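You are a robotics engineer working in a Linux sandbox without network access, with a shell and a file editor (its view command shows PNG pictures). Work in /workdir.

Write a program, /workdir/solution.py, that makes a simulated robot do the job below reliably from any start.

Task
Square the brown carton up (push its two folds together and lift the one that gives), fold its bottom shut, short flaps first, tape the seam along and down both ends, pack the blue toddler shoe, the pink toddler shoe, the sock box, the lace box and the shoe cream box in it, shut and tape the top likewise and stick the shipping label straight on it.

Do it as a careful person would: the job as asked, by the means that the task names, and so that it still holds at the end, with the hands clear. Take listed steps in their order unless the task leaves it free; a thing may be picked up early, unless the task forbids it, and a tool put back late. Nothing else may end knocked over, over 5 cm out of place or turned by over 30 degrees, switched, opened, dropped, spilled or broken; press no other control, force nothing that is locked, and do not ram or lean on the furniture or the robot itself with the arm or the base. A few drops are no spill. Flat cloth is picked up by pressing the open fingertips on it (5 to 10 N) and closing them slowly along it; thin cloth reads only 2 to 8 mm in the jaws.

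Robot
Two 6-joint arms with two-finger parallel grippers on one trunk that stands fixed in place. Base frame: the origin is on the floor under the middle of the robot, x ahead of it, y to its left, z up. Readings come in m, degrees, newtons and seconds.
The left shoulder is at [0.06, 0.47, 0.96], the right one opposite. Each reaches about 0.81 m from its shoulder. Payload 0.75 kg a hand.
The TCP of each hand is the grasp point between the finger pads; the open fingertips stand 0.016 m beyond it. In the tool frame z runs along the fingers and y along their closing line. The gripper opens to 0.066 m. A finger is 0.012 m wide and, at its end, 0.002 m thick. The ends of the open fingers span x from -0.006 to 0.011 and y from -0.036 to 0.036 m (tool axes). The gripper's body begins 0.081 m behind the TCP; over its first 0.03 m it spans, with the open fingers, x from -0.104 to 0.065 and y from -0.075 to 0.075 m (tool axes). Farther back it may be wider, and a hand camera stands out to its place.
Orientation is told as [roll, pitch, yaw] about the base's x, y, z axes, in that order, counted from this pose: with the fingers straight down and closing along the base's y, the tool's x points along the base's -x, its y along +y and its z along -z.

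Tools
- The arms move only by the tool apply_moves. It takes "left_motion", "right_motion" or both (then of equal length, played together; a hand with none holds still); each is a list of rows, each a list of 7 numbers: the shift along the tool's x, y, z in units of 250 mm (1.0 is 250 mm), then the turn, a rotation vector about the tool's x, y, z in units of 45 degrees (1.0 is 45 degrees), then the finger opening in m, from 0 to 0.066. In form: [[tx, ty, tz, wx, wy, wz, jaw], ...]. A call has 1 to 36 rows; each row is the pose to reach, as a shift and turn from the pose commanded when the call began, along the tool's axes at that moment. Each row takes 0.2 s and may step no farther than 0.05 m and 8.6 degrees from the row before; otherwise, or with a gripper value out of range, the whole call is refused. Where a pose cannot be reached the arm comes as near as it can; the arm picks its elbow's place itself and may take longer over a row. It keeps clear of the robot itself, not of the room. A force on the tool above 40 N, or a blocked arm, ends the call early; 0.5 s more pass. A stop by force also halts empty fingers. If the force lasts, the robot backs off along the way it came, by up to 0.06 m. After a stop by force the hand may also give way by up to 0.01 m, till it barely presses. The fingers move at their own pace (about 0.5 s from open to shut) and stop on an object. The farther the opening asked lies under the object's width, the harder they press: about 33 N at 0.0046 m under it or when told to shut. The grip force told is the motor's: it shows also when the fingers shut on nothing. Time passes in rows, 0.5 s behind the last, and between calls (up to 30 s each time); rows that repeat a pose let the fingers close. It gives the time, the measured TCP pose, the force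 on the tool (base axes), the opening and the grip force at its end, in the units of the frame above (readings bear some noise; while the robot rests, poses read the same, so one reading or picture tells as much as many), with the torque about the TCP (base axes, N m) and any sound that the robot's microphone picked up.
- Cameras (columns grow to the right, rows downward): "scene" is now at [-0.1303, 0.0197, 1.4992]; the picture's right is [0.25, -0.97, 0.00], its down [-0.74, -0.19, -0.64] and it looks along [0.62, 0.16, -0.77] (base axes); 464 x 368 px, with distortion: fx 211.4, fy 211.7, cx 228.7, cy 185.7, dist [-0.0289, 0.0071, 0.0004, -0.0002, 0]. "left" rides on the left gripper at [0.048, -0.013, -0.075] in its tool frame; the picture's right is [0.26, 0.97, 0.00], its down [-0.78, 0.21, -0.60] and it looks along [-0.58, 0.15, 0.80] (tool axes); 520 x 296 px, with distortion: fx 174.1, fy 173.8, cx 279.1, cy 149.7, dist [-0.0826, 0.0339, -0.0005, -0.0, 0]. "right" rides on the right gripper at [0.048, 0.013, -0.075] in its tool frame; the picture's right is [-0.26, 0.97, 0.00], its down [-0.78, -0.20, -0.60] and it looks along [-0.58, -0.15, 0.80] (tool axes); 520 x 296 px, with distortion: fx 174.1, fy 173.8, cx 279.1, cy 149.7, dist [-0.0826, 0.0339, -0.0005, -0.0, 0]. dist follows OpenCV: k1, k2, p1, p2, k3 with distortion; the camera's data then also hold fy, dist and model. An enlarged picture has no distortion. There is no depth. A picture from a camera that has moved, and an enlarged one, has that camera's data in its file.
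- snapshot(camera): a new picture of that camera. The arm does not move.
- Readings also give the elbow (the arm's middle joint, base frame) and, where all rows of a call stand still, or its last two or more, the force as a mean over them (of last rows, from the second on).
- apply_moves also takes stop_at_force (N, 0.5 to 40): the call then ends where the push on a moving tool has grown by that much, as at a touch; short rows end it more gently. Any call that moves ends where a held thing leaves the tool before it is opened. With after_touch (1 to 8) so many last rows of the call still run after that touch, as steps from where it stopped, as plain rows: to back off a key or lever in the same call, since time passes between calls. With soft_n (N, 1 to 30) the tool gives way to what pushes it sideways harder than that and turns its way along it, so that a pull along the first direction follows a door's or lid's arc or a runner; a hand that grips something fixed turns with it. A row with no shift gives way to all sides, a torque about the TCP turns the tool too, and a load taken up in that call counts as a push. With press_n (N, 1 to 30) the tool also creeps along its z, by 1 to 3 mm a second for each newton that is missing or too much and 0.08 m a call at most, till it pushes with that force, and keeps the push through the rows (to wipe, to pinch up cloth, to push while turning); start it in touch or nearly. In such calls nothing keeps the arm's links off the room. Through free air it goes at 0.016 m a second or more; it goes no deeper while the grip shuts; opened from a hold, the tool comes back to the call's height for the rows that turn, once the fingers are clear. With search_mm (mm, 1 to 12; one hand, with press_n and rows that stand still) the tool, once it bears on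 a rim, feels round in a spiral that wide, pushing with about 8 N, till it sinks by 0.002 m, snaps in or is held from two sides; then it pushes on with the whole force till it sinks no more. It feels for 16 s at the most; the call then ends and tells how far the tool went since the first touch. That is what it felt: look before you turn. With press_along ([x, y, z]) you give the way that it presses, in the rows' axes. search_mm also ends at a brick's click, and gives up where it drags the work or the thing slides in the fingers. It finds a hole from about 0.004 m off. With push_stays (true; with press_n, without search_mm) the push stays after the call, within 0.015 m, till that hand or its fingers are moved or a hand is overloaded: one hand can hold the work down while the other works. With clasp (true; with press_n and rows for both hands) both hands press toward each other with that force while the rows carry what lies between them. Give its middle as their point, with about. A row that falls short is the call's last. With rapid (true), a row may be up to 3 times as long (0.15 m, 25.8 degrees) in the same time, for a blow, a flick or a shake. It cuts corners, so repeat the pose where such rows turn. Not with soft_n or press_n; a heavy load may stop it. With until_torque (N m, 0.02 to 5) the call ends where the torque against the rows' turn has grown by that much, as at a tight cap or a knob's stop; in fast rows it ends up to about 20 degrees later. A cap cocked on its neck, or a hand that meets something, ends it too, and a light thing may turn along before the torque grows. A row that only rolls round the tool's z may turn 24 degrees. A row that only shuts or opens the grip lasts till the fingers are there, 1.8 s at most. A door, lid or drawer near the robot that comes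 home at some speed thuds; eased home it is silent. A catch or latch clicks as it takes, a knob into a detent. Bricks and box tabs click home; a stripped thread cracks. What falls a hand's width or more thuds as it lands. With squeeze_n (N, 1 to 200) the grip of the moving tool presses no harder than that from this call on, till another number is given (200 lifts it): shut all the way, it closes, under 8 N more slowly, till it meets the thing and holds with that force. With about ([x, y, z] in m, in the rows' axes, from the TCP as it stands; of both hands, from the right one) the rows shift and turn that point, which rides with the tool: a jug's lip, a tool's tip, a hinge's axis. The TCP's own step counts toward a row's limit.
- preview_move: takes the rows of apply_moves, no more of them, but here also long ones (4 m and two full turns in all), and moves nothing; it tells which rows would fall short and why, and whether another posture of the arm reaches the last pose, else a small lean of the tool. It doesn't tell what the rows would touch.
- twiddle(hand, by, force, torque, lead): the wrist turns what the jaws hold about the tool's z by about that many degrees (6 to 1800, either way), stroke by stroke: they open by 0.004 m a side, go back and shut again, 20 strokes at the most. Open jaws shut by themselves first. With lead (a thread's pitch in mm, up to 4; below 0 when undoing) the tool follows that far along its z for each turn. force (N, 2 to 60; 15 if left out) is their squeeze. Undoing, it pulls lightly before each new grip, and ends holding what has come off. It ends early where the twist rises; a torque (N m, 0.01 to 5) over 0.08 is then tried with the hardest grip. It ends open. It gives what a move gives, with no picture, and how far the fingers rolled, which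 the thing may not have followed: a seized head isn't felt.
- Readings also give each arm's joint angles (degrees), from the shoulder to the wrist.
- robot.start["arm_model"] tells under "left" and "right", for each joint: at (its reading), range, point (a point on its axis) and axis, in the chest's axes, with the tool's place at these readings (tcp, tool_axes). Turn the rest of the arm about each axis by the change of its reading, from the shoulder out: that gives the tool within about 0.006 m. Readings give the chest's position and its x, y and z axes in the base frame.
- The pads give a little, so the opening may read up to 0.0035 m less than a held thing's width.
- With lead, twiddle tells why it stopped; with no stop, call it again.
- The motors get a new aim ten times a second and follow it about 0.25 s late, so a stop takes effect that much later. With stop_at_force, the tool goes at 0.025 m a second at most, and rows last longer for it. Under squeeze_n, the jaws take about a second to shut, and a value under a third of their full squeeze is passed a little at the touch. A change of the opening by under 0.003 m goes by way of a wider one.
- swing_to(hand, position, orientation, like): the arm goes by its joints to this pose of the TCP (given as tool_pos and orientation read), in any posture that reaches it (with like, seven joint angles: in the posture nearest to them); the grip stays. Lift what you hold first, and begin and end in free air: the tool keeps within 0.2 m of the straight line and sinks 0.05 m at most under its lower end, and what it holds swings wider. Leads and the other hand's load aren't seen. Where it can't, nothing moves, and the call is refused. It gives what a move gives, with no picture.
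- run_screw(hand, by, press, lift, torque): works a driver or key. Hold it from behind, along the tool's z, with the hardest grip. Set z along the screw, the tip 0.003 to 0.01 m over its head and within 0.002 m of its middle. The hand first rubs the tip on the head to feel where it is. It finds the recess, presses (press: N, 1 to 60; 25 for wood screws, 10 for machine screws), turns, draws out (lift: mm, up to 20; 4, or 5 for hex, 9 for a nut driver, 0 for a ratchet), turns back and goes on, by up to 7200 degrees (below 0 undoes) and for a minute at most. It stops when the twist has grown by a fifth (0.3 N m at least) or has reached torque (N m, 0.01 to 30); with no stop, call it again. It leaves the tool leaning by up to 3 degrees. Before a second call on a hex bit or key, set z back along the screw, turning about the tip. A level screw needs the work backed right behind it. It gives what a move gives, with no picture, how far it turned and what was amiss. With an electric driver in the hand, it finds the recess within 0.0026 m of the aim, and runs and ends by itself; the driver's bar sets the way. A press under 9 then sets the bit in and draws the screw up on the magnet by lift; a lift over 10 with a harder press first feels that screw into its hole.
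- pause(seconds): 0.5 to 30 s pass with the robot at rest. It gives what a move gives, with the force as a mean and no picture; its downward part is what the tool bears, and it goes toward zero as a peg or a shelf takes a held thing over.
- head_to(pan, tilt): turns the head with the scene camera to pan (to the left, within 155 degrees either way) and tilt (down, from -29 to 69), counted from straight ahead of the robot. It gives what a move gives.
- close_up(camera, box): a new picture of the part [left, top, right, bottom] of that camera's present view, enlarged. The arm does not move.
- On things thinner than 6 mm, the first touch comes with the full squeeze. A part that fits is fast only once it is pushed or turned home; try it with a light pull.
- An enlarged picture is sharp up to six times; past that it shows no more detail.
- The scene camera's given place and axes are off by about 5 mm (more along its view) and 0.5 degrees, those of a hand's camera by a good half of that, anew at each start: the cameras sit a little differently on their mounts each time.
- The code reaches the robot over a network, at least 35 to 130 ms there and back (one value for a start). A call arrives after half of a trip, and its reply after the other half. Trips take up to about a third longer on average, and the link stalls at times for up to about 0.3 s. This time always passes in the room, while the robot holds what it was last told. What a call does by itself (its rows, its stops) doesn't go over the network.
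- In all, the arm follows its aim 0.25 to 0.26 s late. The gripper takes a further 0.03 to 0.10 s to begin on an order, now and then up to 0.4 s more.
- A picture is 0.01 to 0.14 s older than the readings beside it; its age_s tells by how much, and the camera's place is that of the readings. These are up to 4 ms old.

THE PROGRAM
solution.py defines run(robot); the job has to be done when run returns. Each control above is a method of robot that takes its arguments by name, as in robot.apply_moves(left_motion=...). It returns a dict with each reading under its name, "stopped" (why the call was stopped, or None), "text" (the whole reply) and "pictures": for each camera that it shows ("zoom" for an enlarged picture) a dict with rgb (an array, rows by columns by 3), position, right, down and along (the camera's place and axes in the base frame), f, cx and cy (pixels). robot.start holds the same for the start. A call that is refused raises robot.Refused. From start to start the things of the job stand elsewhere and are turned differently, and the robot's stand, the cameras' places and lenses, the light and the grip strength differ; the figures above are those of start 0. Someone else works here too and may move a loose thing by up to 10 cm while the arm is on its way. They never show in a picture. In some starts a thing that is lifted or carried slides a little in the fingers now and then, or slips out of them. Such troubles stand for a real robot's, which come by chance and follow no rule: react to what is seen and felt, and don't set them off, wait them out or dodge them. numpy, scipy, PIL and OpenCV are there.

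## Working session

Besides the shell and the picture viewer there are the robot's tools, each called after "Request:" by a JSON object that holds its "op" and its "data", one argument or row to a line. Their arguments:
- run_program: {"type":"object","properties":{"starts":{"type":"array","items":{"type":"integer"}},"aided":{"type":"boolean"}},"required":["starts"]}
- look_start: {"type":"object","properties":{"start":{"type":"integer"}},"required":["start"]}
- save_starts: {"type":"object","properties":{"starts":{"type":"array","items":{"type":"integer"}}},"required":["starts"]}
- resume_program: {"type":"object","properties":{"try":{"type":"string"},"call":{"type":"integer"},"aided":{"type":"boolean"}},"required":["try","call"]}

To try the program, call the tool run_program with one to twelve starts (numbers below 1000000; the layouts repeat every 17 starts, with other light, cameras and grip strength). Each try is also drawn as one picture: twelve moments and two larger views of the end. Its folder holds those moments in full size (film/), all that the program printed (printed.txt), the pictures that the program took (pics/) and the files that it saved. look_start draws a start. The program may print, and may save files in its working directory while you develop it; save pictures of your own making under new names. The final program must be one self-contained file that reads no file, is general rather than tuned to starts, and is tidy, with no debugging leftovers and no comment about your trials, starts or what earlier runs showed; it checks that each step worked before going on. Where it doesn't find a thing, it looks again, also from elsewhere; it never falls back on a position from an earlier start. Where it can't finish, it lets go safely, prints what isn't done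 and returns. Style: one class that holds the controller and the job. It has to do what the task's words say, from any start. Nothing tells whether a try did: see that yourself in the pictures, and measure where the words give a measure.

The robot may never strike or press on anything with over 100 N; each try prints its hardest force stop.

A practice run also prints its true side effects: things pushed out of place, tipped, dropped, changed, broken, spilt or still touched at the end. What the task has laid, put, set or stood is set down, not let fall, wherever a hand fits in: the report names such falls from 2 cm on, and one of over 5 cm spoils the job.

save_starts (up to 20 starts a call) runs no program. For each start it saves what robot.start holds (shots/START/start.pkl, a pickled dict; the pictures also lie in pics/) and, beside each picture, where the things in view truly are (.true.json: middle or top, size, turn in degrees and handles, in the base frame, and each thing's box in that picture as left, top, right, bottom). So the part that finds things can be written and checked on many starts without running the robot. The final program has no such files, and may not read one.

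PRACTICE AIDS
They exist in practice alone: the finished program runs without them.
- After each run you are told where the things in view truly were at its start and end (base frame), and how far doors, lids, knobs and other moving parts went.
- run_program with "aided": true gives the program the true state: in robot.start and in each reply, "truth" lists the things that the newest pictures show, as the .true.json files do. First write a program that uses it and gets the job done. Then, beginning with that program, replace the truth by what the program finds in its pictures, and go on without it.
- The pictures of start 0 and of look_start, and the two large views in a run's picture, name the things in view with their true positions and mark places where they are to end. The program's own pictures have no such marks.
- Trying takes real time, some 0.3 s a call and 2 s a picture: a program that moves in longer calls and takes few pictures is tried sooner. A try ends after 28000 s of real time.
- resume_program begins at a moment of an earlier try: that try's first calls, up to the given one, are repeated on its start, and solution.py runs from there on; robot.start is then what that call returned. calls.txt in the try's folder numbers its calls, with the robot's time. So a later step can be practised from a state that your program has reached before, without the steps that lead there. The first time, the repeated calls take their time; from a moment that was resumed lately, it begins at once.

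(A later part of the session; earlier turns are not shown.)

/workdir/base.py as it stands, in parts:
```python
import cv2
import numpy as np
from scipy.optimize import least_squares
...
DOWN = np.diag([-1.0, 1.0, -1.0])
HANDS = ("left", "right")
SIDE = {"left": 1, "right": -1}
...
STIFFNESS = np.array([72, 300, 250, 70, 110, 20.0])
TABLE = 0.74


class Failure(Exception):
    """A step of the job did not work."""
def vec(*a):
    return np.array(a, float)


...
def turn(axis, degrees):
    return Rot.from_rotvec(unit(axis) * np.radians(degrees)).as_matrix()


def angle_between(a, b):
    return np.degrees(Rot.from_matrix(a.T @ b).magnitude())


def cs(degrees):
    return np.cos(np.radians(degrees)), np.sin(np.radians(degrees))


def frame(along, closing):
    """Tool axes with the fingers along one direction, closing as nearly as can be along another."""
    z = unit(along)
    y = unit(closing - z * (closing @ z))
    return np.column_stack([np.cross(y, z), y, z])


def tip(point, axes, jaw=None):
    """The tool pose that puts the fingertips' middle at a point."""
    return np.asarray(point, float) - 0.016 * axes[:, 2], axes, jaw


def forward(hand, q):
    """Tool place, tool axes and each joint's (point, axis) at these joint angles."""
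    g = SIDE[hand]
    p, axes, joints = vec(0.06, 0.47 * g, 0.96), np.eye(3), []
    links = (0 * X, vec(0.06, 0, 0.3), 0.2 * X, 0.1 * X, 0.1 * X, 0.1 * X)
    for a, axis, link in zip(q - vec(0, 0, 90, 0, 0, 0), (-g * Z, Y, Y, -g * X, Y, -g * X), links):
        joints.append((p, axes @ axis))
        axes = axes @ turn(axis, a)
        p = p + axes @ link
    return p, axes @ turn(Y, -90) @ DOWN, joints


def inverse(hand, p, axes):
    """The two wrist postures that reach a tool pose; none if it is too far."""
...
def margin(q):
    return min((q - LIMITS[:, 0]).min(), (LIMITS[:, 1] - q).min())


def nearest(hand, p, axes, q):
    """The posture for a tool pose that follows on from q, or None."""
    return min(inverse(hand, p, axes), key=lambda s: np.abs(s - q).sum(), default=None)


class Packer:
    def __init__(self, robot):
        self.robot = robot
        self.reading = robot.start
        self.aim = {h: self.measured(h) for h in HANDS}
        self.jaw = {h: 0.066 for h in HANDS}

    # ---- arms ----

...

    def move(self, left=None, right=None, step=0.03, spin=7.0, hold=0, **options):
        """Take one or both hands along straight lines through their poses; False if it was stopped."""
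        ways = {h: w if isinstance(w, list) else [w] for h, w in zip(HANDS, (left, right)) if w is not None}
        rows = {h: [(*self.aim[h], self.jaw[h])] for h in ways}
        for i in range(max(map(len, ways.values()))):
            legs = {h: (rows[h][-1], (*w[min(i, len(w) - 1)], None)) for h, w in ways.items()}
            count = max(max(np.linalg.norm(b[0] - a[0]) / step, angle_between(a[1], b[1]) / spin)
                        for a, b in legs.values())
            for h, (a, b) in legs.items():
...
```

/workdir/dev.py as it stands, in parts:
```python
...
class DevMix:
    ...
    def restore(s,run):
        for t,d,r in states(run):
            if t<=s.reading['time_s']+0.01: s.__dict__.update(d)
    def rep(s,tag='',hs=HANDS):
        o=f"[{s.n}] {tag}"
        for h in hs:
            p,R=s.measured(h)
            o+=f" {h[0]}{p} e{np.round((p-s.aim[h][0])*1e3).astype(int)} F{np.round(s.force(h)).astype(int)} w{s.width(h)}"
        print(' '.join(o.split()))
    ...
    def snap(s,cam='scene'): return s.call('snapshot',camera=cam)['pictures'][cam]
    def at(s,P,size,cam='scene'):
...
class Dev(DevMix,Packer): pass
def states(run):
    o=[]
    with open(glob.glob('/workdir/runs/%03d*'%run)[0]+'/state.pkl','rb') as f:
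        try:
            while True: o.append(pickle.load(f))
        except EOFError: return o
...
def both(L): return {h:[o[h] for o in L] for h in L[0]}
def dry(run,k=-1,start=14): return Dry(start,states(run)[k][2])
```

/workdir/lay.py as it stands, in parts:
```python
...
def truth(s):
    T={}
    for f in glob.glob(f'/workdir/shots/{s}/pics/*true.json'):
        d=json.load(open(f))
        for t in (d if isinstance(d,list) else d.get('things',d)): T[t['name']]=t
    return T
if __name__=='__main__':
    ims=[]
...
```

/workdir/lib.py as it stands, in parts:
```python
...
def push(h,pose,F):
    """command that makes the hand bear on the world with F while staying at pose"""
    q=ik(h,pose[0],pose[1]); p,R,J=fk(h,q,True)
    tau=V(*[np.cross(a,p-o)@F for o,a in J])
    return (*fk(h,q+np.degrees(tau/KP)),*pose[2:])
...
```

```bash
cd /workdir; python3 - <<'E'
s=open('base.py').read()
a=s.index('def tip('); b=s.index('def forward')
s=s[:a]+'''def tip(point, axes, jaw=None, push=0 * X):
    """The tool pose that puts the fingertips' middle at a point."""
    return Pose(point - 0.016 * axes[:, 2], axes, jaw, push)


'''+s[b:]
s=s.replace('import cv2\n','from collections import namedtuple\n\nimport cv2\n')
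s=s.replace('TABLE = 0.74\n','''FRICTION = np.array([0.33, 0, 0.45, 0.18, 0.13, 0.35])
TABLE = 0.74

# Where a hand is to be, how wide its jaws are, and the force with which it pushes there.
Pose = namedtuple("Pose", "p axes jaw push", defaults=(None, 0 * X))
''')
a=s.index('class Packer')
s=s[:a]+'''def firm(hand, q, sense, push):
    """The pose to order so that the soft joints, rubbing in this sense, come to rest at q under this push."""
    p, axes, joints = forward(hand, q)
    lever = vec(*[np.cross(p - 0.12 * axes[:, 2] - point, axis)[2] for point, axis in joints])
    torque = vec(*[np.cross(axis, p - point) @ push for point, axis in joints])
    rub = FRICTION + vec(0, 1.2 * abs(lever[1]), 0, 0, 0, 0)
    return forward(hand, q + sense * rub - 2 * lever + np.degrees(torque / STIFFNESS))[:2]


class Packer:
    def __init__(self, robot):
        self.robot = robot
        self.reading = robot.start
        self.sent = {h: self.measured(h) for h in HANDS}
        self.aim = {h: Pose(*self.measured(h), 0.066) for h in HANDS}
        self.sense = {h: np.zeros(6) for h in HANDS}

    # ---- arms ----

    def call(self, name, **arguments):
        reply = getattr(self.robot, name)(**arguments)
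        if "left_tool_pos" in reply:
            self.reading = reply
        return reply

    def measured(self, hand):
        axes = Rot.from_euler("xyz", self.reading[hand + "_orientation"], degrees=True).as_matrix()
        return np.array(self.reading[hand + "_tool_pos"]), axes @ DOWN

    def joints(self, hand):
        return np.delete(self.reading[hand + "_joint angles"], 2)

    def force(self, hand):
        return np.array(self.reading[hand + "_wrist_force"])

    def width(self, hand):
        return self.reading[hand + "_gripper_width"]

    def went_through(self, reply):
        """Whether a motion ran to its end; a hand that was cut short goes on from where it is."""
        short = [h for h in HANDS if reply["stopped"] or any(k.startswith(h + " hand out of reach") for k in reply)]
        for h in short:
            self.sent[h] = self.measured(h)
            self.aim[h] = Pose(*self.measured(h), self.aim[h].jaw)
        return not short

    def swing(self, hand, pose, flip=None):
        """Go by the joints to a pose in free air."""
        postures = [q for q in inverse(hand, pose.p, pose.axes) if margin(q) > 2 and flip in (None, q[4] < 0)]
        if not postures:
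            raise Failure(f"the {hand} arm cannot reach {np.round(pose.p, 3)}")
        q = min(postures, key=lambda s: np.abs(s - self.joints(hand)).sum())
        if pose.jaw not in (None, self.aim[hand].jaw):
            self.grip(hand, pose.jaw)
        self.sense[hand] = np.sign(q - self.joints(hand))
        p, axes = firm(hand, q, self.sense[hand], pose.push)
        reply = self.call("swing_to", hand=hand, position=p.tolist(), like=np.insert(q, 2, 0).tolist(),
                          orientation=Rot.from_matrix(axes @ DOWN).as_euler("xyz", degrees=True).tolist())
        self.sent[hand], self.aim[hand] = (p, axes), pose._replace(jaw=self.aim[hand].jaw)
        return self.went_through(reply)

    def grip(self, hand, jaw, **options):
        return self.move(**{hand: self.aim[hand]._replace(jaw=jaw)}, **options)

    def shifted(self, hand, shift, **changes):
        return self.aim[hand]._replace(p=self.aim[hand].p + shift, **changes)

    def move(self, left=None, right=None, step=0.03, spin=7.0, hold=0, **options):
        """Take one or both hands along straight lines through their poses; False if it was stopped."""
        ways = {h: w if isinstance(w, list) else [w] for h, w in zip(HANDS, (left, right)) if w is not None}
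        rows = {h: [self.aim[h]] for h in ways}
        for i in range(max(map(len, ways.values()))):
            legs = {h: (rows[h][-1], w[min(i, len(w) - 1)]) for h, w in ways.items()}
            count = max(max(np.linalg.norm(b.p - a.p) / step, angle_between(a.axes, b.axes) / spin,
                            np.linalg.norm(b.push - a.push) / 3) for a, b in legs.values())
            for h, (a, b) in legs.items():
                twist = Rot.from_matrix(a.axes.T @ b.axes)
                rows[h] += [Pose(a.p + t * (b.p - a.p), a.axes @ (twist ** t).as_matrix(),
                                 a.jaw if b.jaw is None else b.jaw, a.push + t * (b.push - a.push))
                            for t in np.linspace(0, 1, int(count) + 2)[1:]]
        orders = {h: self.orders(h, rows[h][1:] + rows[h][-1:] * hold) for h in ways}
        for first in range(0, max(map(len, orders.values())), 36):
            motions = {}
            for h in ways:
                part, (p0, axes0) = orders[h][first:first + 36], self.sent[h]
                motions[h + "_motion"] = [
                    np.r_[axes0.T @ (p - p0) / 0.25, Rot.from_matrix(axes0.T @ axes).as_rotvec(degrees=True) / 45,
                          pose.jaw].tolist() for pose, (p, axes), _ in part]
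                self.aim[h], self.sent[h], self.sense[h] = part[-1]
            if not self.went_through(self.call("apply_moves", **motions, **options)):
                return False
        return True

    def orders(self, hand, poses):
        """For each pose of a way: the pose, what is ordered for it, and the sense in which the joints rub."""
        q, sense, orders = nearest(hand, *self.aim[hand][:2], self.joints(hand)), self.sense[hand], []
        q = self.joints(hand) if q is None else q
        for pose in poses:
            before, q = q, nearest(hand, pose.p, pose.axes, q)
            if q is None or margin(q) < 1 or np.abs(q - before).max() > 60:
                raise Failure(f"the {hand} arm cannot follow its way at {np.round(pose.p, 3)} {np.round(before)} {q}")
            sense = np.clip(sense + (q - before) / 0.15, -1, 1)
            orders.append((pose, firm(hand, q, sense, pose.push), sense))
        return orders
'''
s=s.replace('step=0.03, spin=7.0','step=0.025, spin=6.0')
open('base.py','w').write(s)
E
cat > solution.py <<'E'
import sys
sys.path.insert(0,'/workdir')
from dev import *
def aimed(az,pitch): return turn(Z,az)@frame(vec(cs(pitch)[0],0,-cs(pitch)[1]),Y)
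def pinch(c,A,out,jaw,lean=20):
    R=A@aimed(0,lean)
    return {h:Pose(c+A@vec(-out,g*0.127,0),R,jaw) for h,g in SIDE.items()}
AZ={'left':-100,'right':60}
def short(c,A,a,r,pitch,F=0):
    return {h:tip(c+A@vec(0,g*(0.127-r*cs(a)[1]+0.005*cs(a)[0]),0.052+r*cs(a)[0]+0.008*cs(a)[1]),aimed(AZ[h],pitch),0,-F*A@vec(0,g*cs(a)[0],cs(a)[1])) for h,g in SIDE.items()}
def run(robot):
    b=Dev(robot)
    C=vec(0.38,0.08,0.92)
    def see(t,p=1):
        if p: b.at(C,0.6)
        b.rep(); c,R=b.tc(t); return (c,turn(Z,np.degrees(np.arctan2(-R[0,0],R[1,0])))) if not hasattr(robot,'dry') else (vec(0.36,0.08,0.881),turn(Z,-40))
    c=vec(0.473,0.084,0.828); A=turn(Z,-2)
    b.move(**{h:b.shifted(h,0.15*Z) for h in HANDS})
    o=pinch(c+0.15*Z,A,0.21,0.066)
    for h in HANDS: b.swing(h,o[h],flip=False)
    b.move(**pinch(c,A,0.18,0.066)); see('front')
    b.move(**pinch(c,A,0.115,0.066),step=0.015); see('in',0)
    b.move(**pinch(c,A,0.115,0)); see('pinch',0)
    D=vec(0.36,0.08,0.828)
    b.move(**both([pinch(c+(D-c)*t+Z*(vec(0.088,0.141)@cs(90*t)-0.088+0.02),turn(Z,-40*t)@turn(Y,90*t),0.115,0) for t in np.linspace(0,1,10)]),step=0.02,spin=5)
    D[2]=0.882; A=turn(Z,-40)@turn(Y,90)
    b.move(**pinch(D,A,0.115,0),step=0.01); see('down')
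    b.move(**pinch(D,A,0.115,0.06))
    b.move(**pinch(D,A,0.19,0.06,0)); c,A=see('up')
    b.move(**short(c+0.08*Z,A,-50,0.08,45))
    b.move(**short(c,A,-20,0.065,45))
    b.move(**both([short(c,A,a,r,45+a/6,F) for a,r,F in ((0,0.06,0),(30,0.06,3),(60,0.055,4),(90,0.045,4),(115,0.04,4),(135,0.04,4))]),step=0.008,hold=10); see('over')
    b.move(**both([short(c,A,a,0.07,60) for a in (90,30)]+[short(c+0.05*Z,A,0,0.07,60)])); see('rel')
if __name__=='__main__': run(dry(20,0))
E
python3 solution.py | tail -1
```

```text
[8] pinch c[0.473 0.084 0.828] yaw-2 ax[ 1.   -0.03 -0.  ] bw=96 lw=84 rbf=2 rw=84Traceback (most recent call last):
  File "/workdir/solution.py", line 34, in <module>
    if __name__=='__main__': run(dry(20,0))
                             ~~~^^^^^^^^^^^
  File "/workdir/solution.py", line 25, in run
    b.move(**both([pinch(c+(D-c)*t+Z*(vec(0.088,0.141)@cs(90*t)-0.088+0.02),turn(Z,-40*t)@turn(Y,90*t),0.115,0) for t in np.linspace(0,1,10)]),step=0.02,spin=5)
    ~~~~~~^^^^^^^^^^^^^^^^^^^^^^^^^^^^^^^^^^^^^^^^^^^^^^^^^^^^^^^^^^^^^^^^^^^^^^^^^^^^^^^^^^^^^^^^^^^^^^^^^^^^^^^^^^^^^^^^^^^^^^^^^^^^^^^^^^^^^^^^^^^^^^^^^^^^^^
  File "/workdir/base.py", line 175, in move
    orders = {h: self.orders(h, rows[h][1:] + rows[h][-1:] * hold) for h in ways}
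                 ~~~~~~~~~~~^^^^^^^^^^^^^^^^^^^^^^^^^^^^^^^^^^^^^^
  File "/workdir/base.py", line 195, in orders
    raise Failure(f"the {hand} arm cannot follow its way at {np.round(pose.p, 3)} {np.round(before)} {q}")
base.Failure: the left arm cannot follow its way at [0.442 0.177 1.016] [ 37.  40.  39.  -0. 118.  -1.] [ 37.801  47.509  25.893  -0.936 126.58   -2.625]
```

```bash
cd /workdir; python3 - <<'E'
s=open('solution.py').read()
s=s.replace("lean=20","lean=16").replace("turn(Y,90*t),0.115,0)","turn(Y,90*t),0.115,0,16-6*t)").replace("pinch(D,A,0.115,0)","pinch(D,A,0.115,0,10)").replace("0.115,0.06))","0.115,0.06,10))").replace("D=vec(0.36,0.08,0.828)","D=vec(0.35,0.09,0.828)").replace("D[2]=0.882","D[2]=0.886").replace("0.19,0.06,0)","0.19,0.06,-10)")
open('solution.py','w').write(s)
E
python3 solution.py | tail -1
```

```text
[11] down c[0.473 0.084 0.828] yaw-2 ax[ 1.   -0.03 -0.  ] bw=96 lw=84 rbf=2 rw=84Traceback (most recent call last):
  File "/workdir/solution.py", line 34, in <module>
    if __name__=='__main__': run(dry(20,0))
                             ~~~^^^^^^^^^^^
  File "/workdir/solution.py", line 29, in run
    b.move(**pinch(D,A,0.19,0.06,-10)); c,A=see('up')
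    ~~~~~~^^^^^^^^^^^^^^^^^^^^^^^^^^^^
  File "/workdir/base.py", line 175, in move
    orders = {h: self.orders(h, rows[h][1:] + rows[h][-1:] * hold) for h in ways}
                 ~~~~~~~~~~~^^^^^^^^^^^^^^^^^^^^^^^^^^^^^^^^^^^^^^
  File "/workdir/base.py", line 195, in orders
    raise Failure(f"the {hand} arm cannot follow its way at {np.round(pose.p, 3)} {np.round(before)} {q}")
base.Failure: the right arm cannot follow its way at [ 0.268 -0.007  1.076] [ 68.  36.  36.  -5. 109. 106.] None
```

```bash
cd /workdir; sed -i 's/0.19,0.06,-10)/0.175,0.06,3)/' solution.py; python3 solution.py | tail -1
```

```text
[20] rel c[0.473 0.084 0.828] yaw-2 ax[ 1.   -0.03 -0.  ] bw=96 lw=84 rbf=2 rw=84
```

Request:
{"op": "resume_program", "data": {
  "try": "015_start14",
  "call": 39,
  "aided": true
}}

```text
start 14: the program ran to its end; ended at 106 s after 20 calls; force stops 0; side effects: none; picture: runs/024_start14/film.png
truly, at the start (base frame, m): blue toddler shoe middle [0.444, -0.457, 0.781], turned 1.0 degrees; brown carton inside top [0.405, 0.13, 0.828], turned -90.0 degrees; pink toddler shoe middle [0.594, -0.331, 0.781], turned -108.0 degrees; sock box middle [0.459, -0.301, 0.756], turned 68.0 degrees; lace box middle [0.327, -0.352, 0.752], turned -81.0 degrees; shoe cream box middle [0.485, -0.392, 0.757], turned -89.0 degrees; shipping label middle [0.685, 0.235, 0.815], turned -90.0 degrees; brown carton back bottom flap middle [0.356, -0.04, 0.752], turned to 0.0 degrees (shut 90.0, open 0.0); brown carton front bottom flap middle [0.356, 0.13, 0.742], turned to 0.0 degrees (shut 90.0, open 0.0); brown carton right wall middle [0.455, -0.08, 0.745], turned to 2.0 degrees (shut 90.0, open 0.0); brown carton right bottom flap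 middle [0.36, -0.08, 0.745], turned to -0.0 degrees (shut 90.0, open 0.0); brown carton left bottom flap middle [0.36, 0.17, 0.749], turned to 0.0 degrees (shut 90.0, open 0.0); brown carton back wall middle [0.455, -0.04, 0.752], turned to 178.0 degrees (shut 90.0, open 0.0); brown carton left wall middle [0.455, 0.17, 0.749], turned to 2.0 degrees (shut 90.0, open 0.0); brown carton back top flap middle [0.554, -0.04, 0.752], turned to 0.0 degrees (shut 90.0, open 0.0); brown carton front top flap middle [0.554, 0.13, 0.742], turned to 0.0 degrees (shut 90.0, open 0.0)
truly, at the end (base frame, m): brown carton middle [0.284, 0.149, 0.881], turned -126.0 degrees; blue toddler shoe middle [0.444, -0.457, 0.781], turned 1.0 degrees; brown carton inside top [0.354, 0.099, 0.931], turned -126.0 degrees; pink toddler shoe middle [0.594, -0.331, 0.781], turned -108.0 degrees; sock box middle [0.459, -0.301, 0.756], turned 68.0 degrees; lace box middle [0.327, -0.352, 0.752], turned -81.0 degrees; shoe cream box middle [0.485, -0.392, 0.757], turned -89.0 degrees; shipping label middle [0.685, 0.235, 0.815], turned -90.0 degrees; brown carton left bottom flap middle [0.41, 0.177, 0.966], turned to 40.7 degrees (shut 90.0, open 0.0); brown carton right bottom flap middle [0.296, 0.016, 0.966], turned to 40.8 degrees (shut 90.0, open 0.0); brown carton back bottom flap middle [0.423, 0.044, 0.98], turned to -1.5 degrees (shut 90.0, open 0.0); brown carton right wall middle [0.279, -0.006, 0.881], turned to 88.4 degrees (shut 90.0, open 0.0); brown carton left wall middle [0.427, 0.2, 0.881], turned to 88.4 degrees (shut 90.0, open 0.0); brown carton front bottom flap middle [0.283, 0.15, 0.98], turned to -1.3 degrees (shut 90.0, open 0.0); brown carton back wall middle [0.422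, 0.044, 0.881], turned to 91.6 degrees (shut 90.0, open 0.0); brown carton right top flap middle [0.279, -0.006, 0.787], turned to -0.0 degrees (shut 90.0, open 0.0)
truly, parts that move: brown carton back bottom flap turns from 90 (shut) to 0 (open) degrees: 0 at the start, -3.1 to 0 on the way, -1.5 at the end; brown carton front bottom flap turns from 90 (shut) to 0 (open) degrees: 0 at the start, -2.8 to 0.1 on the way, -1.3 at the end; brown carton right wall turns from 90 (shut) to 0 (open) degrees: 2 at the start, 2 to 88.4 on the way, 88.4 at the end; brown carton right bottom flap turns from 90 (shut) to 0 (open) degrees: -0 at the start, -3.4 to 75.4 on the way, 40.8 at the end; brown carton left bottom flap turns from 90 (shut) to 0 (open) degrees: 0 at the start, -6.9 to 75 on the way, 40.7 at the end; brown carton back wall turns from 90 (shut) to 0 (open) degrees: 178 at the start, 91.6 to 178 on the way, 91.6 at the end; brown carton left wall turns from 90 (shut) to 0 (open) degrees: 2 at the start, 2 to 88.4 on the way, 88.4 at the end; brown carton back top flap turns from 90 (shut) to 0 (open) degrees: 0 at the start, 0 to 0 on the way, 0 at the end
!! 4 left hand out of rea row 7 (row 7: the arm would meet the robot's body; short by 0.005 m and 0.0 degrees)
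!! 4 right hand out of re row 7 (row 7: the arm would meet the robot's body; short by 0.004 m and 0.0 degrees)
[6] l[0.296 0.216 0.833] e[0 0 0] F[-1 2 3] w0.0657 r[ 0.289 -0.037 0.832] e[0 0 0] F[ 0 -4 2] w0.0659
[6] front c[0.473 0.084 0.828] yaw-2 ax[ 1.   -0.03 -0.  ] bw=96 lw=84 rbf=2 rw=84
[7] l[0.365 0.214 0.831] e[ 3 -1 3] F[-2 2 3] w0.0657 r[ 0.357 -0.035 0.834] e[3 4 6] F[-2 -4 2] w0.0659
[7] in c[0.473 0.084 0.828] yaw-2 ax[ 1.   -0.03 -0.  ] bw=96 lw=84 rbf=2 rw=84
[8] l[0.362 0.204 0.831] e[ 0 -11 3] F[-1 -3 -1] w0.0025 r[ 0.353 -0.026 0.835] e[ 0 13 7] F[1 2 0] w0.0025
[8] pinch c[0.466 0.096 0.829] yaw-3 ax[ 1.   -0.06 -0.  ] bw=93 lbf=2 lw=87 rbf=-3 rw=87
[11] l[0.431 0.186 1.003] e[ 0 -2 2] F[ 5 -5 -1] w0.0023 r[ 0.272 -0.007 1.006] e[3 0 5] F[5 8 1] w0.0025
[11] down c[0.348 0.098 0.907] yaw-37 ax[ 0.05  0.01 -1.  ] bw=95 lbf=-7 lw=85 rbf=1 rw=85
[14] l[0.431 0.189 1.064] e[-1 2 3] F[ 0 0 -2] w0.0594 r[ 0.269 -0.009 1.068] e[ 1 -2 7] F[-3 -7 -4] w0.0596
[14] up c[0.359 0.1   0.881] yaw-35 ax[ 0.  0. -1.] bw=96 lw=84 rbf=1 rw=84
[18] l[0.426 0.148 0.956] e[ 4 -11 31] F[-6 -1 19] w0.0 r[0.306 0.011 0.964] e[10 10 38] F[ 1 -2 20] w0.0
[18] over c[0.351 0.089 0.881] yaw-37 ax[ 0.  0. -1.] bbf=-3 bw=93 fbf=-3 lbf=75 lw=87 rbf=75 rw=87
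[20] l[0.449 0.193 1.07 ] e[3 4 4] F[-6 3 -3] w0.0 r[ 0.272 -0.03 1.074] e[ 1 -2 7] F[ 1 1 -2] w0.0
[20] rel c[0.353 0.097 0.881] yaw-36 ax[-0. -0. -1.] bbf=-2 bw=92 fbf=-1 lbf=41 lw=88 rbf=41 rw=88
```

```bash
cd /workdir; python3 mont.py - 3 400 'g:pics/*zoom.png'; tail -1 runs/024*/calls.txt
```

```text
/workdir/runs/024_start14 5 (640, 1200, 3)
59 105.6 s close_up
```

View /workdir/pics/a.png

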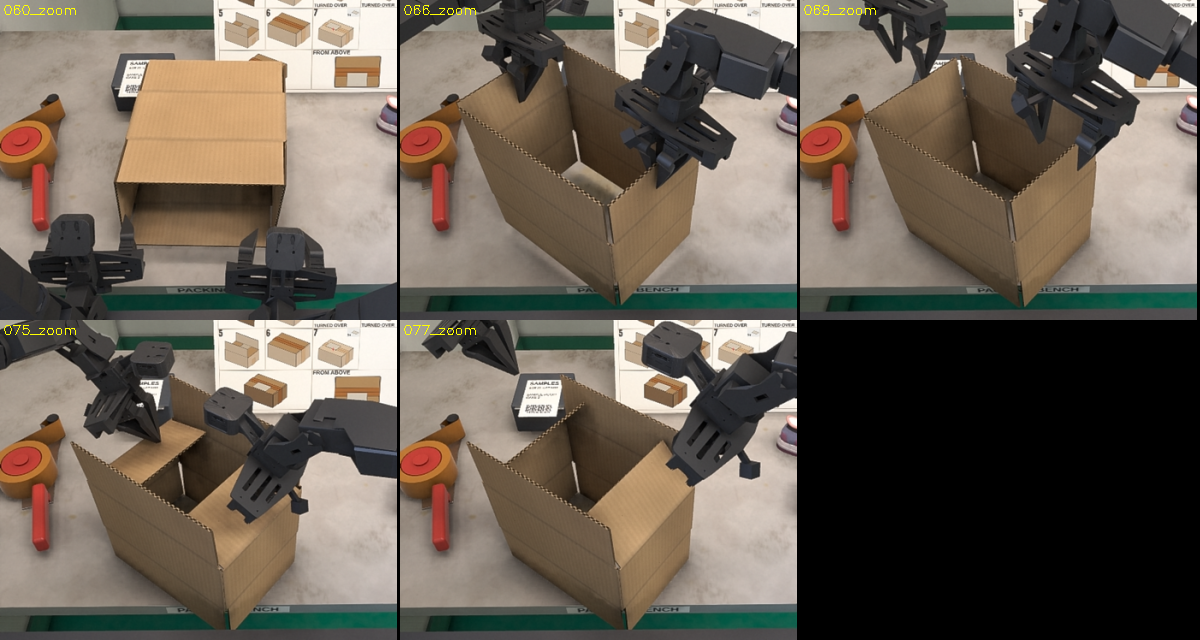

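```bash
cd /workdir; cat >> dev.py <<'E'
def aimed(az,pitch): return turn(Z,az)@frame(vec(cs(pitch)[0],0,-cs(pitch)[1]),Y)
def _see(b,t,p=1,C=vec(0.38,0.08,0.92),size=0.6):
    if p: b.at(C,size)
    b.rep(); c,R=b.tc(t); return c,turn(Z,np.degrees(np.arctan2(-R[0,0],R[1,0])))
DevMix.see=_see
E
cat > solution.py <<'E'
import sys
sys.path.insert(0,'/workdir')
from dev import *
def crease(c,A,inw,up,jaw,F=(0,0)):
    o={}
    for h,g in SIDE.items():
        R=A@aimed(0,72) if g>0 else A@aimed(180,72)
        o[h]=tip(c+A@vec(0.015*g,g*(0.127-inw+jaw/2),0.052+up),R,jaw,-A@vec(0,g*F[0],F[1]))
    return o
def long(c,A,a,r,pitch,F=0):
    return {h:tip(c+A@vec(-g*(0.087-r*cs(a)[1]+0.005*cs(a)[0]),0.015*g,0.0555+r*cs(a)[0]+0.006*cs(a)[1]),aimed((-55,95)[g<0],pitch),0,F*A@vec(g*cs(a)[0],0,-cs(a)[1])) for h,g in SIDE.items()}
def run(robot):
    b=Dev(robot); b.restore(24)
    c,A=b.see('',0)
    o=crease(c,A,-0.01,0.12,0.06)
    for h in HANDS: b.swing(h,o[h])
    b.move(**both([crease(c,A,*x) for x in ((0.0,0.06,0.06),(0.04,0.04,0.06),(0.045,0,0.06,(0,4)),(0.04,-0.03,0.06,(-2,3)))]),step=0.01); b.see('in')
    b.move(**crease(c,A,0.012,-0.03,0.016),step=0.005,hold=3); b.see('sq')
    b.move(**crease(c,A,0.04,-0.03,0.06),step=0.01)
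    b.move(**crease(c,A,0.04,0.12,0.06)); c,A=b.see('rel')
    o=long(c+0.07*Z,A,-25,0.07,40)
    for h in HANDS: b.swing(h,o[h])
    b.move(**long(c,A,-20,0.07,40))
    b.move(**both([long(c,A,a,0.065,40,F) for a,F in ((0,0),(20,3))]),step=0.008); b.see(20)
    b.move(**both([long(c,A,a,0.065,40,F) for a,F in ((45,4),)]),step=0.008); b.see(45,0)
    b.move(**both([long(c,A,a,0.06,45,F) for a,F in ((70,5),(90,6))]),step=0.008); b.see(90)
if __name__=='__main__': run(dry(24))
E
python3 solution.py | grep -v '^\['
```

```text
  swing l [30  8 78  1 74 -5]
  swing r [ 59  22  59  18  96 -82]
  swing l [ 54 -32 129   0  32   0]
  swing r [ 38  32  53  43  68 -63]
```

Request:
{"op": "resume_program", "data": {
  "try": "024_start14",
  "call": 59,
  "aided": true
}}

```text
start 14: the program ran to its end; ended at 136 s after 22 calls; force stops 0; side effects: pk carton back bottom is still touched; pk carton front bottom is still touched; picture: runs/025_start14/film.png
truly, at the start (base frame, m): blue toddler shoe middle [0.444, -0.457, 0.781], turned 1.0 degrees; brown carton inside top [0.405, 0.13, 0.828], turned -90.0 degrees; pink toddler shoe middle [0.594, -0.331, 0.781], turned -108.0 degrees; sock box middle [0.459, -0.301, 0.756], turned 68.0 degrees; lace box middle [0.327, -0.352, 0.752], turned -81.0 degrees; shoe cream box middle [0.485, -0.392, 0.757], turned -89.0 degrees; shipping label middle [0.685, 0.235, 0.815], turned -90.0 degrees; brown carton back bottom flap middle [0.356, -0.04, 0.752], turned to 0.0 degrees (shut 90.0, open 0.0); brown carton front bottom flap middle [0.356, 0.13, 0.742], turned to 0.0 degrees (shut 90.0, open 0.0); brown carton right wall middle [0.455, -0.08, 0.745], turned to 2.0 degrees (shut 90.0, open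 0.0); brown carton right bottom flap middle [0.36, -0.08, 0.745], turned to -0.0 degrees (shut 90.0, open 0.0); brown carton left bottom flap middle [0.36, 0.17, 0.749], turned to 0.0 degrees (shut 90.0, open 0.0); brown carton back wall middle [0.455, -0.04, 0.752], turned to 178.0 degrees (shut 90.0, open 0.0); brown carton left wall middle [0.455, 0.17, 0.749], turned to 2.0 degrees (shut 90.0, open 0.0); brown carton back top flap middle [0.554, -0.04, 0.752], turned to 0.0 degrees (shut 90.0, open 0.0); brown carton front top flap middle [0.554, 0.13, 0.742], turned to 0.0 degrees (shut 90.0, open 0.0)
truly, at the end (base frame, m): brown carton middle [0.289, 0.147, 0.881], turned -130.0 degrees; blue toddler shoe middle [0.444, -0.457, 0.781], turned 1.0 degrees; brown carton inside top [0.356, 0.091, 0.931], turned -130.0 degrees; pink toddler shoe middle [0.594, -0.331, 0.781], turned -108.0 degrees; sock box middle [0.459, -0.301, 0.756], turned 68.0 degrees; lace box middle [0.327, -0.352, 0.752], turned -81.0 degrees; shoe cream box middle [0.485, -0.392, 0.757], turned -89.0 degrees; shipping label middle [0.685, 0.235, 0.815], turned -90.0 degrees; brown carton back bottom flap middle [0.392, 0.066, 0.937], turned to 90.3 degrees (shut 90.0, open 0.0); brown carton front bottom flap middle [0.323, 0.119, 0.937], turned to 90.3 degrees (shut 90.0, open 0.0); brown carton left bottom flap middle [0.411, 0.156, 0.933], turned to 90.0 degrees (shut 90.0, open 0.0); brown carton right bottom flap middle [0.303, 0.029, 0.933], turned to 90.0 degrees (shut 90.0, open 0.0); brown carton back wall middle [0.425, 0.038, 0.881], turned to 88.9 degrees (shut 90.0, open 0.0); brown carton left wall middle [0.438, 0.19, 0.881], turned to 91.1 degrees (shut 90.0, open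 0.0); brown carton right wall middle [0.276, -0.005, 0.881], turned to 91.1 degrees (shut 90.0, open 0.0); brown carton back top flap middle [0.424, 0.039, 0.783], turned to 1.1 degrees (shut 90.0, open 0.0)
truly, parts that move: brown carton back bottom flap turns from 90 (shut) to 0 (open) degrees: 0 at the start, -3.1 to 90.3 on the way, 90.3 at the end; brown carton front bottom flap turns from 90 (shut) to 0 (open) degrees: 0 at the start, -2.8 to 90.3 on the way, 90.3 at the end; brown carton right wall turns from 90 (shut) to 0 (open) degrees: 2 at the start, 2 to 91.3 on the way, 91.1 at the end; brown carton right bottom flap turns from 90 (shut) to 0 (open) degrees: -0 at the start, -3.4 to 158.2 on the way, 90 at the end; brown carton left bottom flap turns from 90 (shut) to 0 (open) degrees: 0 at the start, -6.9 to 163.2 on the way, 90 at the end; brown carton back wall turns from 90 (shut) to 0 (open) degrees: 178 at the start, 88.7 to 178 on the way, 88.9 at the end; brown carton left wall turns from 90 (shut) to 0 (open) degrees: 2 at the start, 2 to 91.3 on the way, 91.1 at the end; brown carton back top flap turns from 90 (shut) to 0 (open) degrees: 0 at the start, 0 to 1.1 on the way, 1.1 at the end
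[19] l[0.449 0.193 1.071] e[3 4 4] F[-5 2 -3] w0.0 r[ 0.272 -0.03 1.075] e[ 1 -2 8] F[ 1 1 -1] w0.0
[19]  c[0.353 0.097 0.881] yaw-36 ax[-0. -0. -1.] bbf=-2 bw=92 fbf=-1 lbf=41 lw=88 rbf=41 rw=88
[26] l[0.43 0.187 0.917] e[ 1 1 -2] F[-1 -2 6] w0.0601 r[0.278 0.007 0.922] e[2 0 3] F[0 2 6] w0.0601
[26] in c[0.354 0.097 0.881] yaw-36 ax[-0.  0. -1.] bw=92 fbf=-1 lbf=140 lw=88 rbf=129 rw=88
[28] l[0.426 0.183 0.914] e[-7 -8 -5] F[-2 -3 0] w0.0164 r[0.276 0.004 0.918] e[3 1 0] F[6 9 1] w0.0168
[28] sq c[0.353 0.096 0.882] yaw-35 ax[ 0.  0. -1.] bw=92 fbf=-1 lbf=163 lw=88 rbf=158 rw=88
[31] l[0.426 0.184 1.064] e[-3 -2 -5] F[ 1 0 -2] w0.0601 r[0.279 0.008 1.071] e[2 0 2] F[-3 -6 -3] w0.0605
[31] rel c[0.353 0.096 0.881] yaw-35 ax[ 0.  0. -1.] bbf=-1 bw=92 fbf=-1 lbf=99 lw=88 rbf=100 rw=88
[38] l[0.296 0.159 1.01 ] e[-1 1 -1] F[-6 7 2] w0.0 r[0.413 0.025 1.007] e[11 -7 -3] F[10 2 2] w0.0
[38] 20 c[0.357 0.093 0.881] yaw-38 ax[-0.  0. -1.] bbf=12 bw=89 fbf=13 lbf=90 lw=91 rbf=88 rw=91
[39] l[0.316 0.144 0.997] e[-2 -1 -1] F[-8 6 3] w0.0 r[0.403 0.033 0.998] e[ 21 -13 1] F[ 8 -1 2] w0.0
[39] 45 c[0.356 0.093 0.881] yaw-39 ax[-0.  0. -1.] bbf=25 bw=89 fbf=41 ftf=1 lbf=90 lw=91 rbf=88 rw=91
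[41] l[0.331 0.131 0.961] e[-2 -3 7] F[-4 3 15] w0.0 r[0.38 0.052 0.957] e[12 -5 2] F[ 4 -2 11] w0.0
[41] 90 c[0.357 0.092 0.881] yaw-40 ax[ 0. -0. -1.] bbf=90 btf=1 bw=89 fbf=90 lbf=90 lw=91 rbf=90 rw=91
```

```bash
cd /workdir; python3 mont.py - 3 400 'g:pics/*zoom.png'; tail -1 runs/025*/calls.txt
```

```text
/workdir/runs/025_start14 6 (640, 1200, 3)
81 135.5 s close_up
```

View /workdir/pics/a.png

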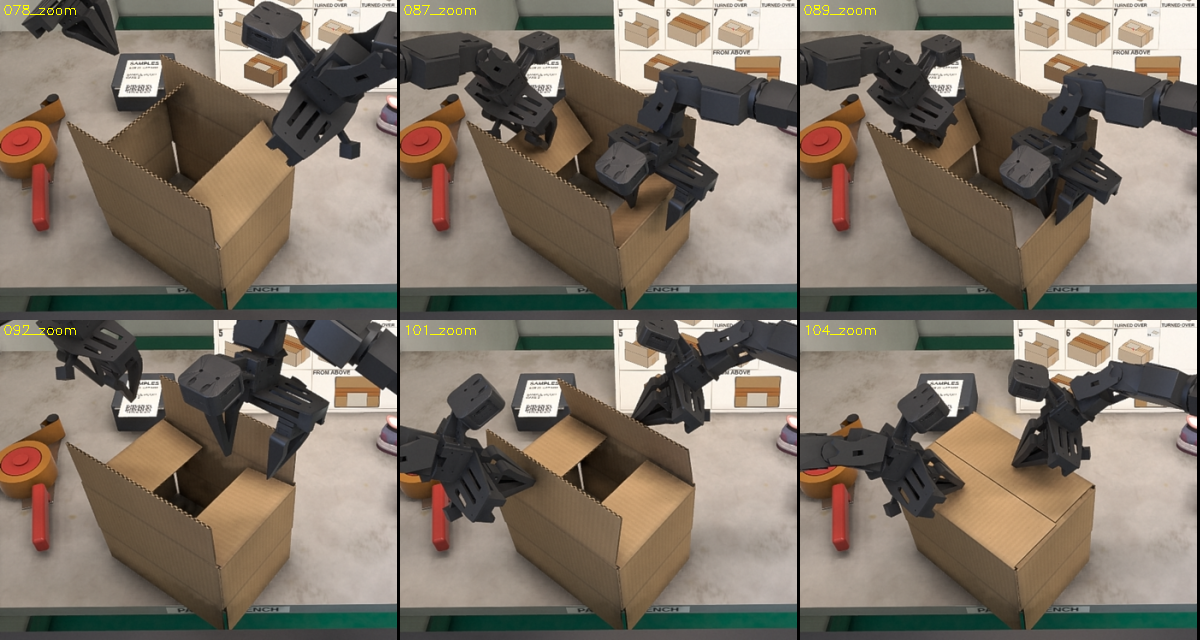

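```bash
cd /workdir; cp solution.py exp25.py
cat >> dev.py <<'E'
def true_gun(T):
    t=T['red tape gun']; c=vec(*t['centre']); d=vec(*t['handles'][0])-c; best=[]
    def res(x):
        R=Rot.from_rotvec(x).as_matrix()
        return np.r_[(R@vec(-0.0933,-0.017,0)-d)*1000,np.degrees(np.arccos(np.clip(R[2,2],-1,1)))-t['tilt'],(np.abs(R[2])@t['size']-np.ptp(t['foot_top_z']))*500]
    return c,res
def _tg(b,tag='',guess=None):
    if 'red tape gun' not in b.truth or hasattr(b.robot,'dry'): print('no gun'); return
    c,res=true_gun(b.truth); p,T=b.measured('left')
    r=least_squares(res,Rot.from_matrix(T@b.held[1]).as_rotvec()); R=Rot.from_rotvec(r.x).as_matrix(); P=c+R@vec(0.141,-0.05,0)
    print(' '.join(f"[{b.n}] {tag} roller{P} u{R[:,0].round(2)} w{R[:,2].round(2)} inhand{(T.T@(P-p)*1000).round()} {Rot.from_matrix(DOWN.T@T.T@R).as_rotvec(degrees=True).round()} fit{r.cost:.0f}".split()))
    return T.T@(P-p),T.T@R
DevMix.tg=_tg
E
cat > solution.py <<'E'
import sys
sys.path.insert(0,'/workdir')
from dev import *
def run(robot):
    b=Dev(robot); b.restore(25)
    c,A=b.see('',0); top=c+0.0575*Z
    b.move(left=tip(top+A@vec(-0.05,0.07,0),aimed(-55,45),0,-8*Z),right=tip(top+A@vec(0.022,0.07,0),aimed(95,38),0,-7*Z),step=0.008); b.see('slid',0)
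    b.move(right=[tip(top+A@vec(0.022-j*0.354,0.07-j*0.354,0),aimed(95,38),j,-7*Z) for j in np.linspace(0,0.066,9)]); c,A=b.see('open')
    b.move(right=b.shifted('right',0,push=-12*Z))
    b.move(left=b.shifted('left',vec(0,0.08,0.08),push=0*Z,jaw=0.066)); b.see('left off')
    G=turn(Z,10); H=vec(0.474,0.409,0.762)+G@vec(-0.047,-0.017,0)
    b.move(left=[Pose(H+0.15*Z,G@DOWN,0.05),Pose(H+0.05*Z,G@DOWN)])
    b.move(left=Pose(H,G@DOWN),step=0.01); b.grip('left',0); b.rep('grip',['left'])
    b.held=(DOWN.T@vec(0.188,-0.033,0.007),DOWN.T); b.snap('left'); b.tg()
    R=G@turn(X,-90)@DOWN
    b.move(left=[Pose(H+0.03*Z,G@DOWN,0,3.5*Z),Pose(H+0.1*Z,G@turn(X,-40)@DOWN,0,3.5*Z)],step=0.015); b.at(H,0.6); b.tg('lift')
    W=A@np.column_stack([-Z,-Y,-X]); T=W@b.held[1].T
    b.move(left=Pose(vec(0.36,0.3,1.1),T,0,3.5*Z)); b.at(vec(0.36,0.3,1.0),0.5); b.tg('hang'); b.rep(); b.snap('left')
if __name__=='__main__': run(dry(25))
E
python3 solution.py | grep -v '^\['
```

```text
no gun
no gun
no gun
```

Request:
{"op": "resume_program", "data": {
  "try": "025_start14",
  "call": 81,
  "aided": true
}}

```text
start 14: the program ran to its end; ended at 159 s after 16 calls; force stops 0; side effects: pk carton back bottom is still touched; pk carton front bottom is still touched; pk gun is still touched; picture: runs/026_start14/film.png
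truly, at the start (base frame, m): blue toddler shoe middle [0.444, -0.457, 0.781], turned 1.0 degrees; brown carton inside top [0.405, 0.13, 0.828], turned -90.0 degrees; pink toddler shoe middle [0.594, -0.331, 0.781], turned -108.0 degrees; sock box middle [0.459, -0.301, 0.756], turned 68.0 degrees; lace box middle [0.327, -0.352, 0.752], turned -81.0 degrees; shoe cream box middle [0.485, -0.392, 0.757], turned -89.0 degrees; shipping label middle [0.685, 0.235, 0.815], turned -90.0 degrees; brown carton back bottom flap middle [0.356, -0.04, 0.752], turned to 0.0 degrees (shut 90.0, open 0.0); brown carton front bottom flap middle [0.356, 0.13, 0.742], turned to 0.0 degrees (shut 90.0, open 0.0); brown carton right wall middle [0.455, -0.08, 0.745], turned to 2.0 degrees (shut 90.0, open 0.0); brown carton right bottom flap middle [0.36, -0.08, 0.745], turned to -0.0 degrees (shut 90.0, open 0.0); brown carton left bottom flap middle [0.36, 0.17, 0.749], turned to 0.0 degrees (shut 90.0, open 0.0); brown carton back wall middle [0.455, -0.04, 0.752], turned to 178.0 degrees (shut 90.0, open 0.0); brown carton left wall middle [0.455, 0.17, 0.749], turned to 2.0 degrees (shut 90.0, open 0.0); brown carton back top flap middle [0.554, -0.04, 0.752], turned to 0.0 degrees (shut 90.0, open 0.0); brown carton front top flap middle [0.554, 0.13, 0.742], turned to 0.0 degrees (shut 90.0, open 0.0)
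truly, at the end (base frame, m): brown carton middle [0.295, 0.171, 0.881], turned -134.0 degrees; blue toddler shoe middle [0.444, -0.457, 0.781], turned 1.0 degrees; brown carton inside top [0.358, 0.111, 0.931], turned -134.0 degrees; pink toddler shoe middle [0.594, -0.331, 0.781], turned -108.0 degrees; sock box middle [0.459, -0.301, 0.756], turned 68.0 degrees; lace box middle [0.327, -0.352, 0.752], turned -81.0 degrees; shoe cream box middle [0.485, -0.392, 0.757], turned -89.0 degrees; shipping label middle [0.685, 0.235, 0.815], turned -90.0 degrees; brown carton back bottom flap middle [0.387, 0.078, 0.937], turned to 90.3 degrees (shut 90.0, open 0.0); brown carton left bottom flap middle [0.414, 0.17, 0.933], turned to 90.0 degrees (shut 90.0, open 0.0); brown carton front bottom flap middle [0.326, 0.141, 0.937], turned to 89.7 degrees (shut 90.0, open 0.0); brown carton back wall middle [0.418, 0.048, 0.881], turned to 91.1 degrees (shut 90.0, open 0.0); red tape gun middle [0.384, 0.277, 1.035], turned -41.0 degrees; brown carton right bottom flap middle [0.299, 0.049, 0.933], turned to 90.0 degrees (shut 90.0, open 0.0); brown carton left wall middle [0.445, 0.2, 0.881], turned to 88.9 degrees (shut 90.0, open 0.0); brown carton right wall middle [0.269, 0.018, 0.881], turned to 88.9 degrees (shut 90.0, open 0.0)
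truly, parts that move: brown carton back bottom flap turns from 90 (shut) to 0 (open) degrees: 0 at the start, -1.5 to 90.3 on the way, 90.3 at the end; brown carton front bottom flap turns from 90 (shut) to 0 (open) degrees: 0 at the start, -1.3 to 90.3 on the way, 89.7 at the end; brown carton right wall turns from 90 (shut) to 0 (open) degrees: 2 at the start, 2 to 91.3 on the way, 88.9 at the end; brown carton right bottom flap turns from 90 (shut) to 0 (open) degrees: -0 at the start, -0 to 158.2 on the way, 90 at the end; brown carton left bottom flap turns from 90 (shut) to 0 (open) degrees: 0 at the start, 0 to 163.2 on the way, 90 at the end; brown carton back wall turns from 90 (shut) to 0 (open) degrees: 178 at the start, 88.7 to 178 on the way, 91.1 at the end; brown carton left wall turns from 90 (shut) to 0 (open) degrees: 2 at the start, 2 to 91.3 on the way, 88.9 at the end; brown carton back top flap turns from 90 (shut) to 0 (open) degrees: 0 at the start, -1.6 to 1.1 on the way, -1.6 at the end
[40] l[0.331 0.131 0.961] e[-2 -3 7] F[-4 3 15] w0.0 r[0.38 0.052 0.956] e[12 -5 2] F[ 5 -1 12] w0.0
[40]  c[0.357 0.092 0.881] yaw-40 ax[ 0. -0. -1.] bbf=90 btf=1 bw=89 fbf=90 lbf=90 lw=91 rbf=90 rw=91
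[41] l[0.356 0.185 0.957] e[-1 -3 7] F[ 2 -3 10] w0.0 r[0.421 0.121 0.956] e[1 1 7] F[-4 -4 9] w0.0
[41] slid c[0.357 0.112 0.881] yaw-44 ax[-0.  0. -1.] bbf=90 btf=-2 bw=92 fbf=90 ftf=2 lbf=90 lw=88 rbf=90
[44] l[0.356 0.185 0.957] e[-1 -2 7] F[ 1 -1 10] w0.0 r[0.39 0.116 0.956] e[3 0 8] F[4 4 8] w0.0659
[44] open c[0.357 0.112 0.881] yaw-44 ax[-0.  0. -1.] bbf=90 bw=92 fbf=90 ftf=2 lbf=90 lw=88 rbf=90 rw=88
[47] l[0.356 0.268 1.029] e[-1 0 -1] F[ 0 0 -2] w0.0655 r[0.388 0.116 0.956] e[1 0 7] F[ 2 2 12] w0.0659
[47] left off c[0.357 0.112 0.881] yaw-44 ax[ 0.  0. -1.] bbf=90 bw=92 fbf=90 lbf=90 lw=88 rbf=90 rw=88
[50] grip l[0.43 0.385 0.761] e[-1 1 -1] F[3 0 4] w0.0225
no gun
no gun
no gun
[55] l[0.361 0.298 1.098] e[ 1 -2 -2] F[ 5 1 -3] w0.0218 r[0.386 0.116 0.956] e[-1 0 8] F[ 1 1 10] w0.0659
```

```bash
cd /workdir; python3 mont.py - 3 440 1:; tail -1 runs/026*/calls.txt
```

```text
/workdir/runs/026_start14 7 (1056, 1320, 3)
97 158.5 s snapshot
```

View /workdir/pics/a.png

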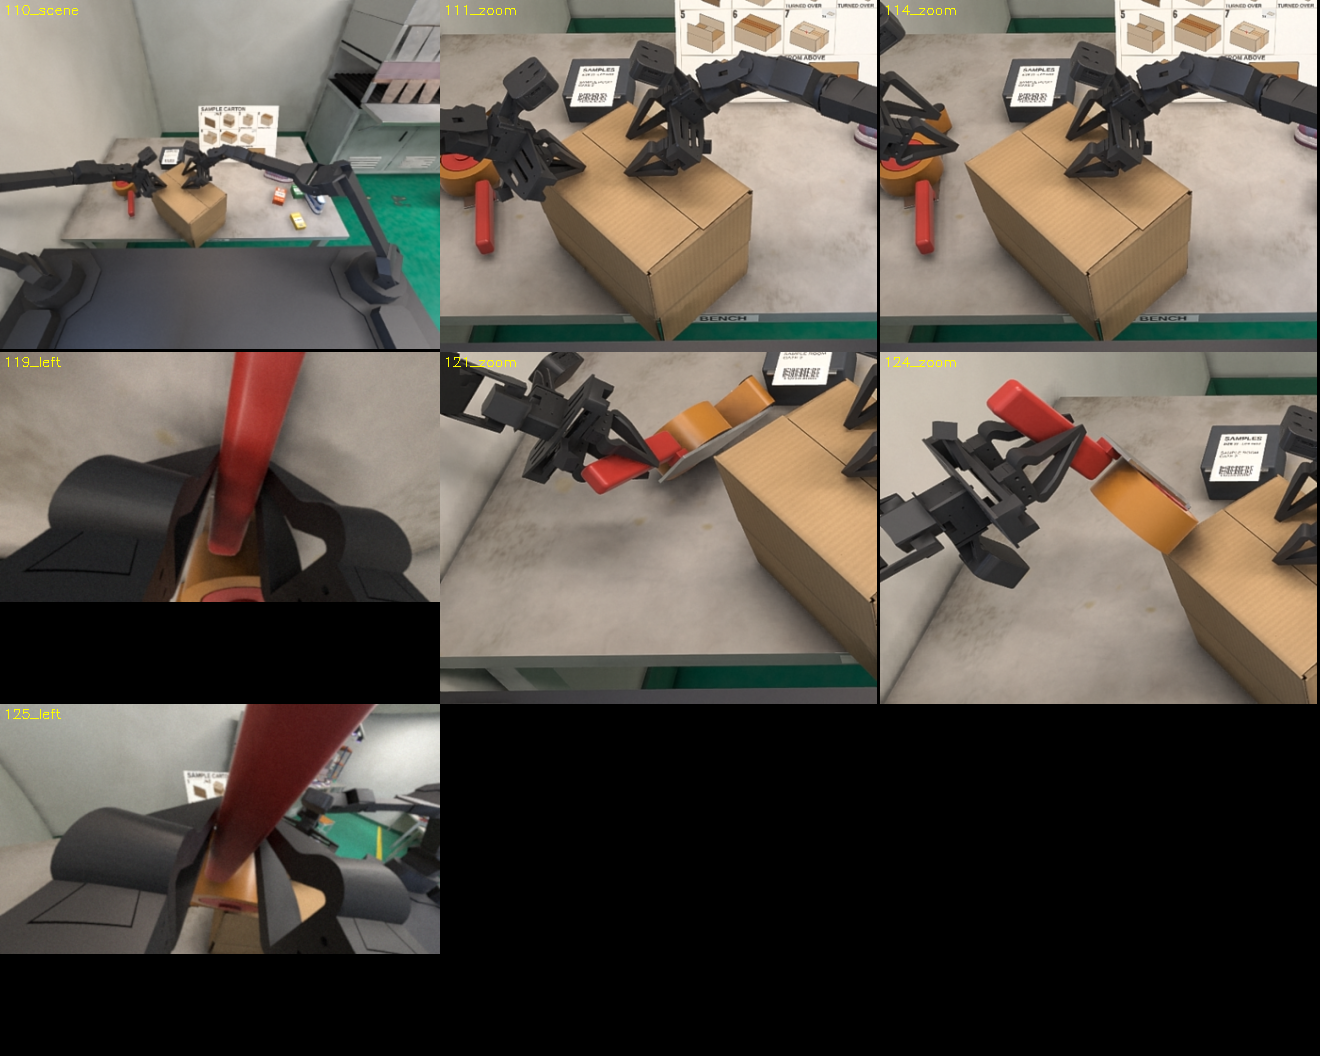

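```bash
cd /workdir; cp solution.py exp26.py; python3 - <<'E'
s=open('dev.py').read()
s=s.replace("""def _tg(b,tag='',guess=None):
""","""def _tg(b,tag='',guess=None):
    p,T=b.measured('left'); b.at(p+T@(b.held[0]-b.held[1]@vec(0.141,-0.05,0)),0.05)
""")
open('dev.py','w').write(s)
E
cat > solution.py <<'E'
import sys
sys.path.insert(0,'/workdir')
from dev import *
def run(robot):
    b=Dev(robot); b.restore(26)
    print(len(b.truth),list(b.truth))
    b.held=b.tg('hang') or b.held
    print(len(b.truth),list(b.truth),b.truth.get('red tape gun'))
if __name__=='__main__': run(dry(26))
E
```

```text
(no output)
```

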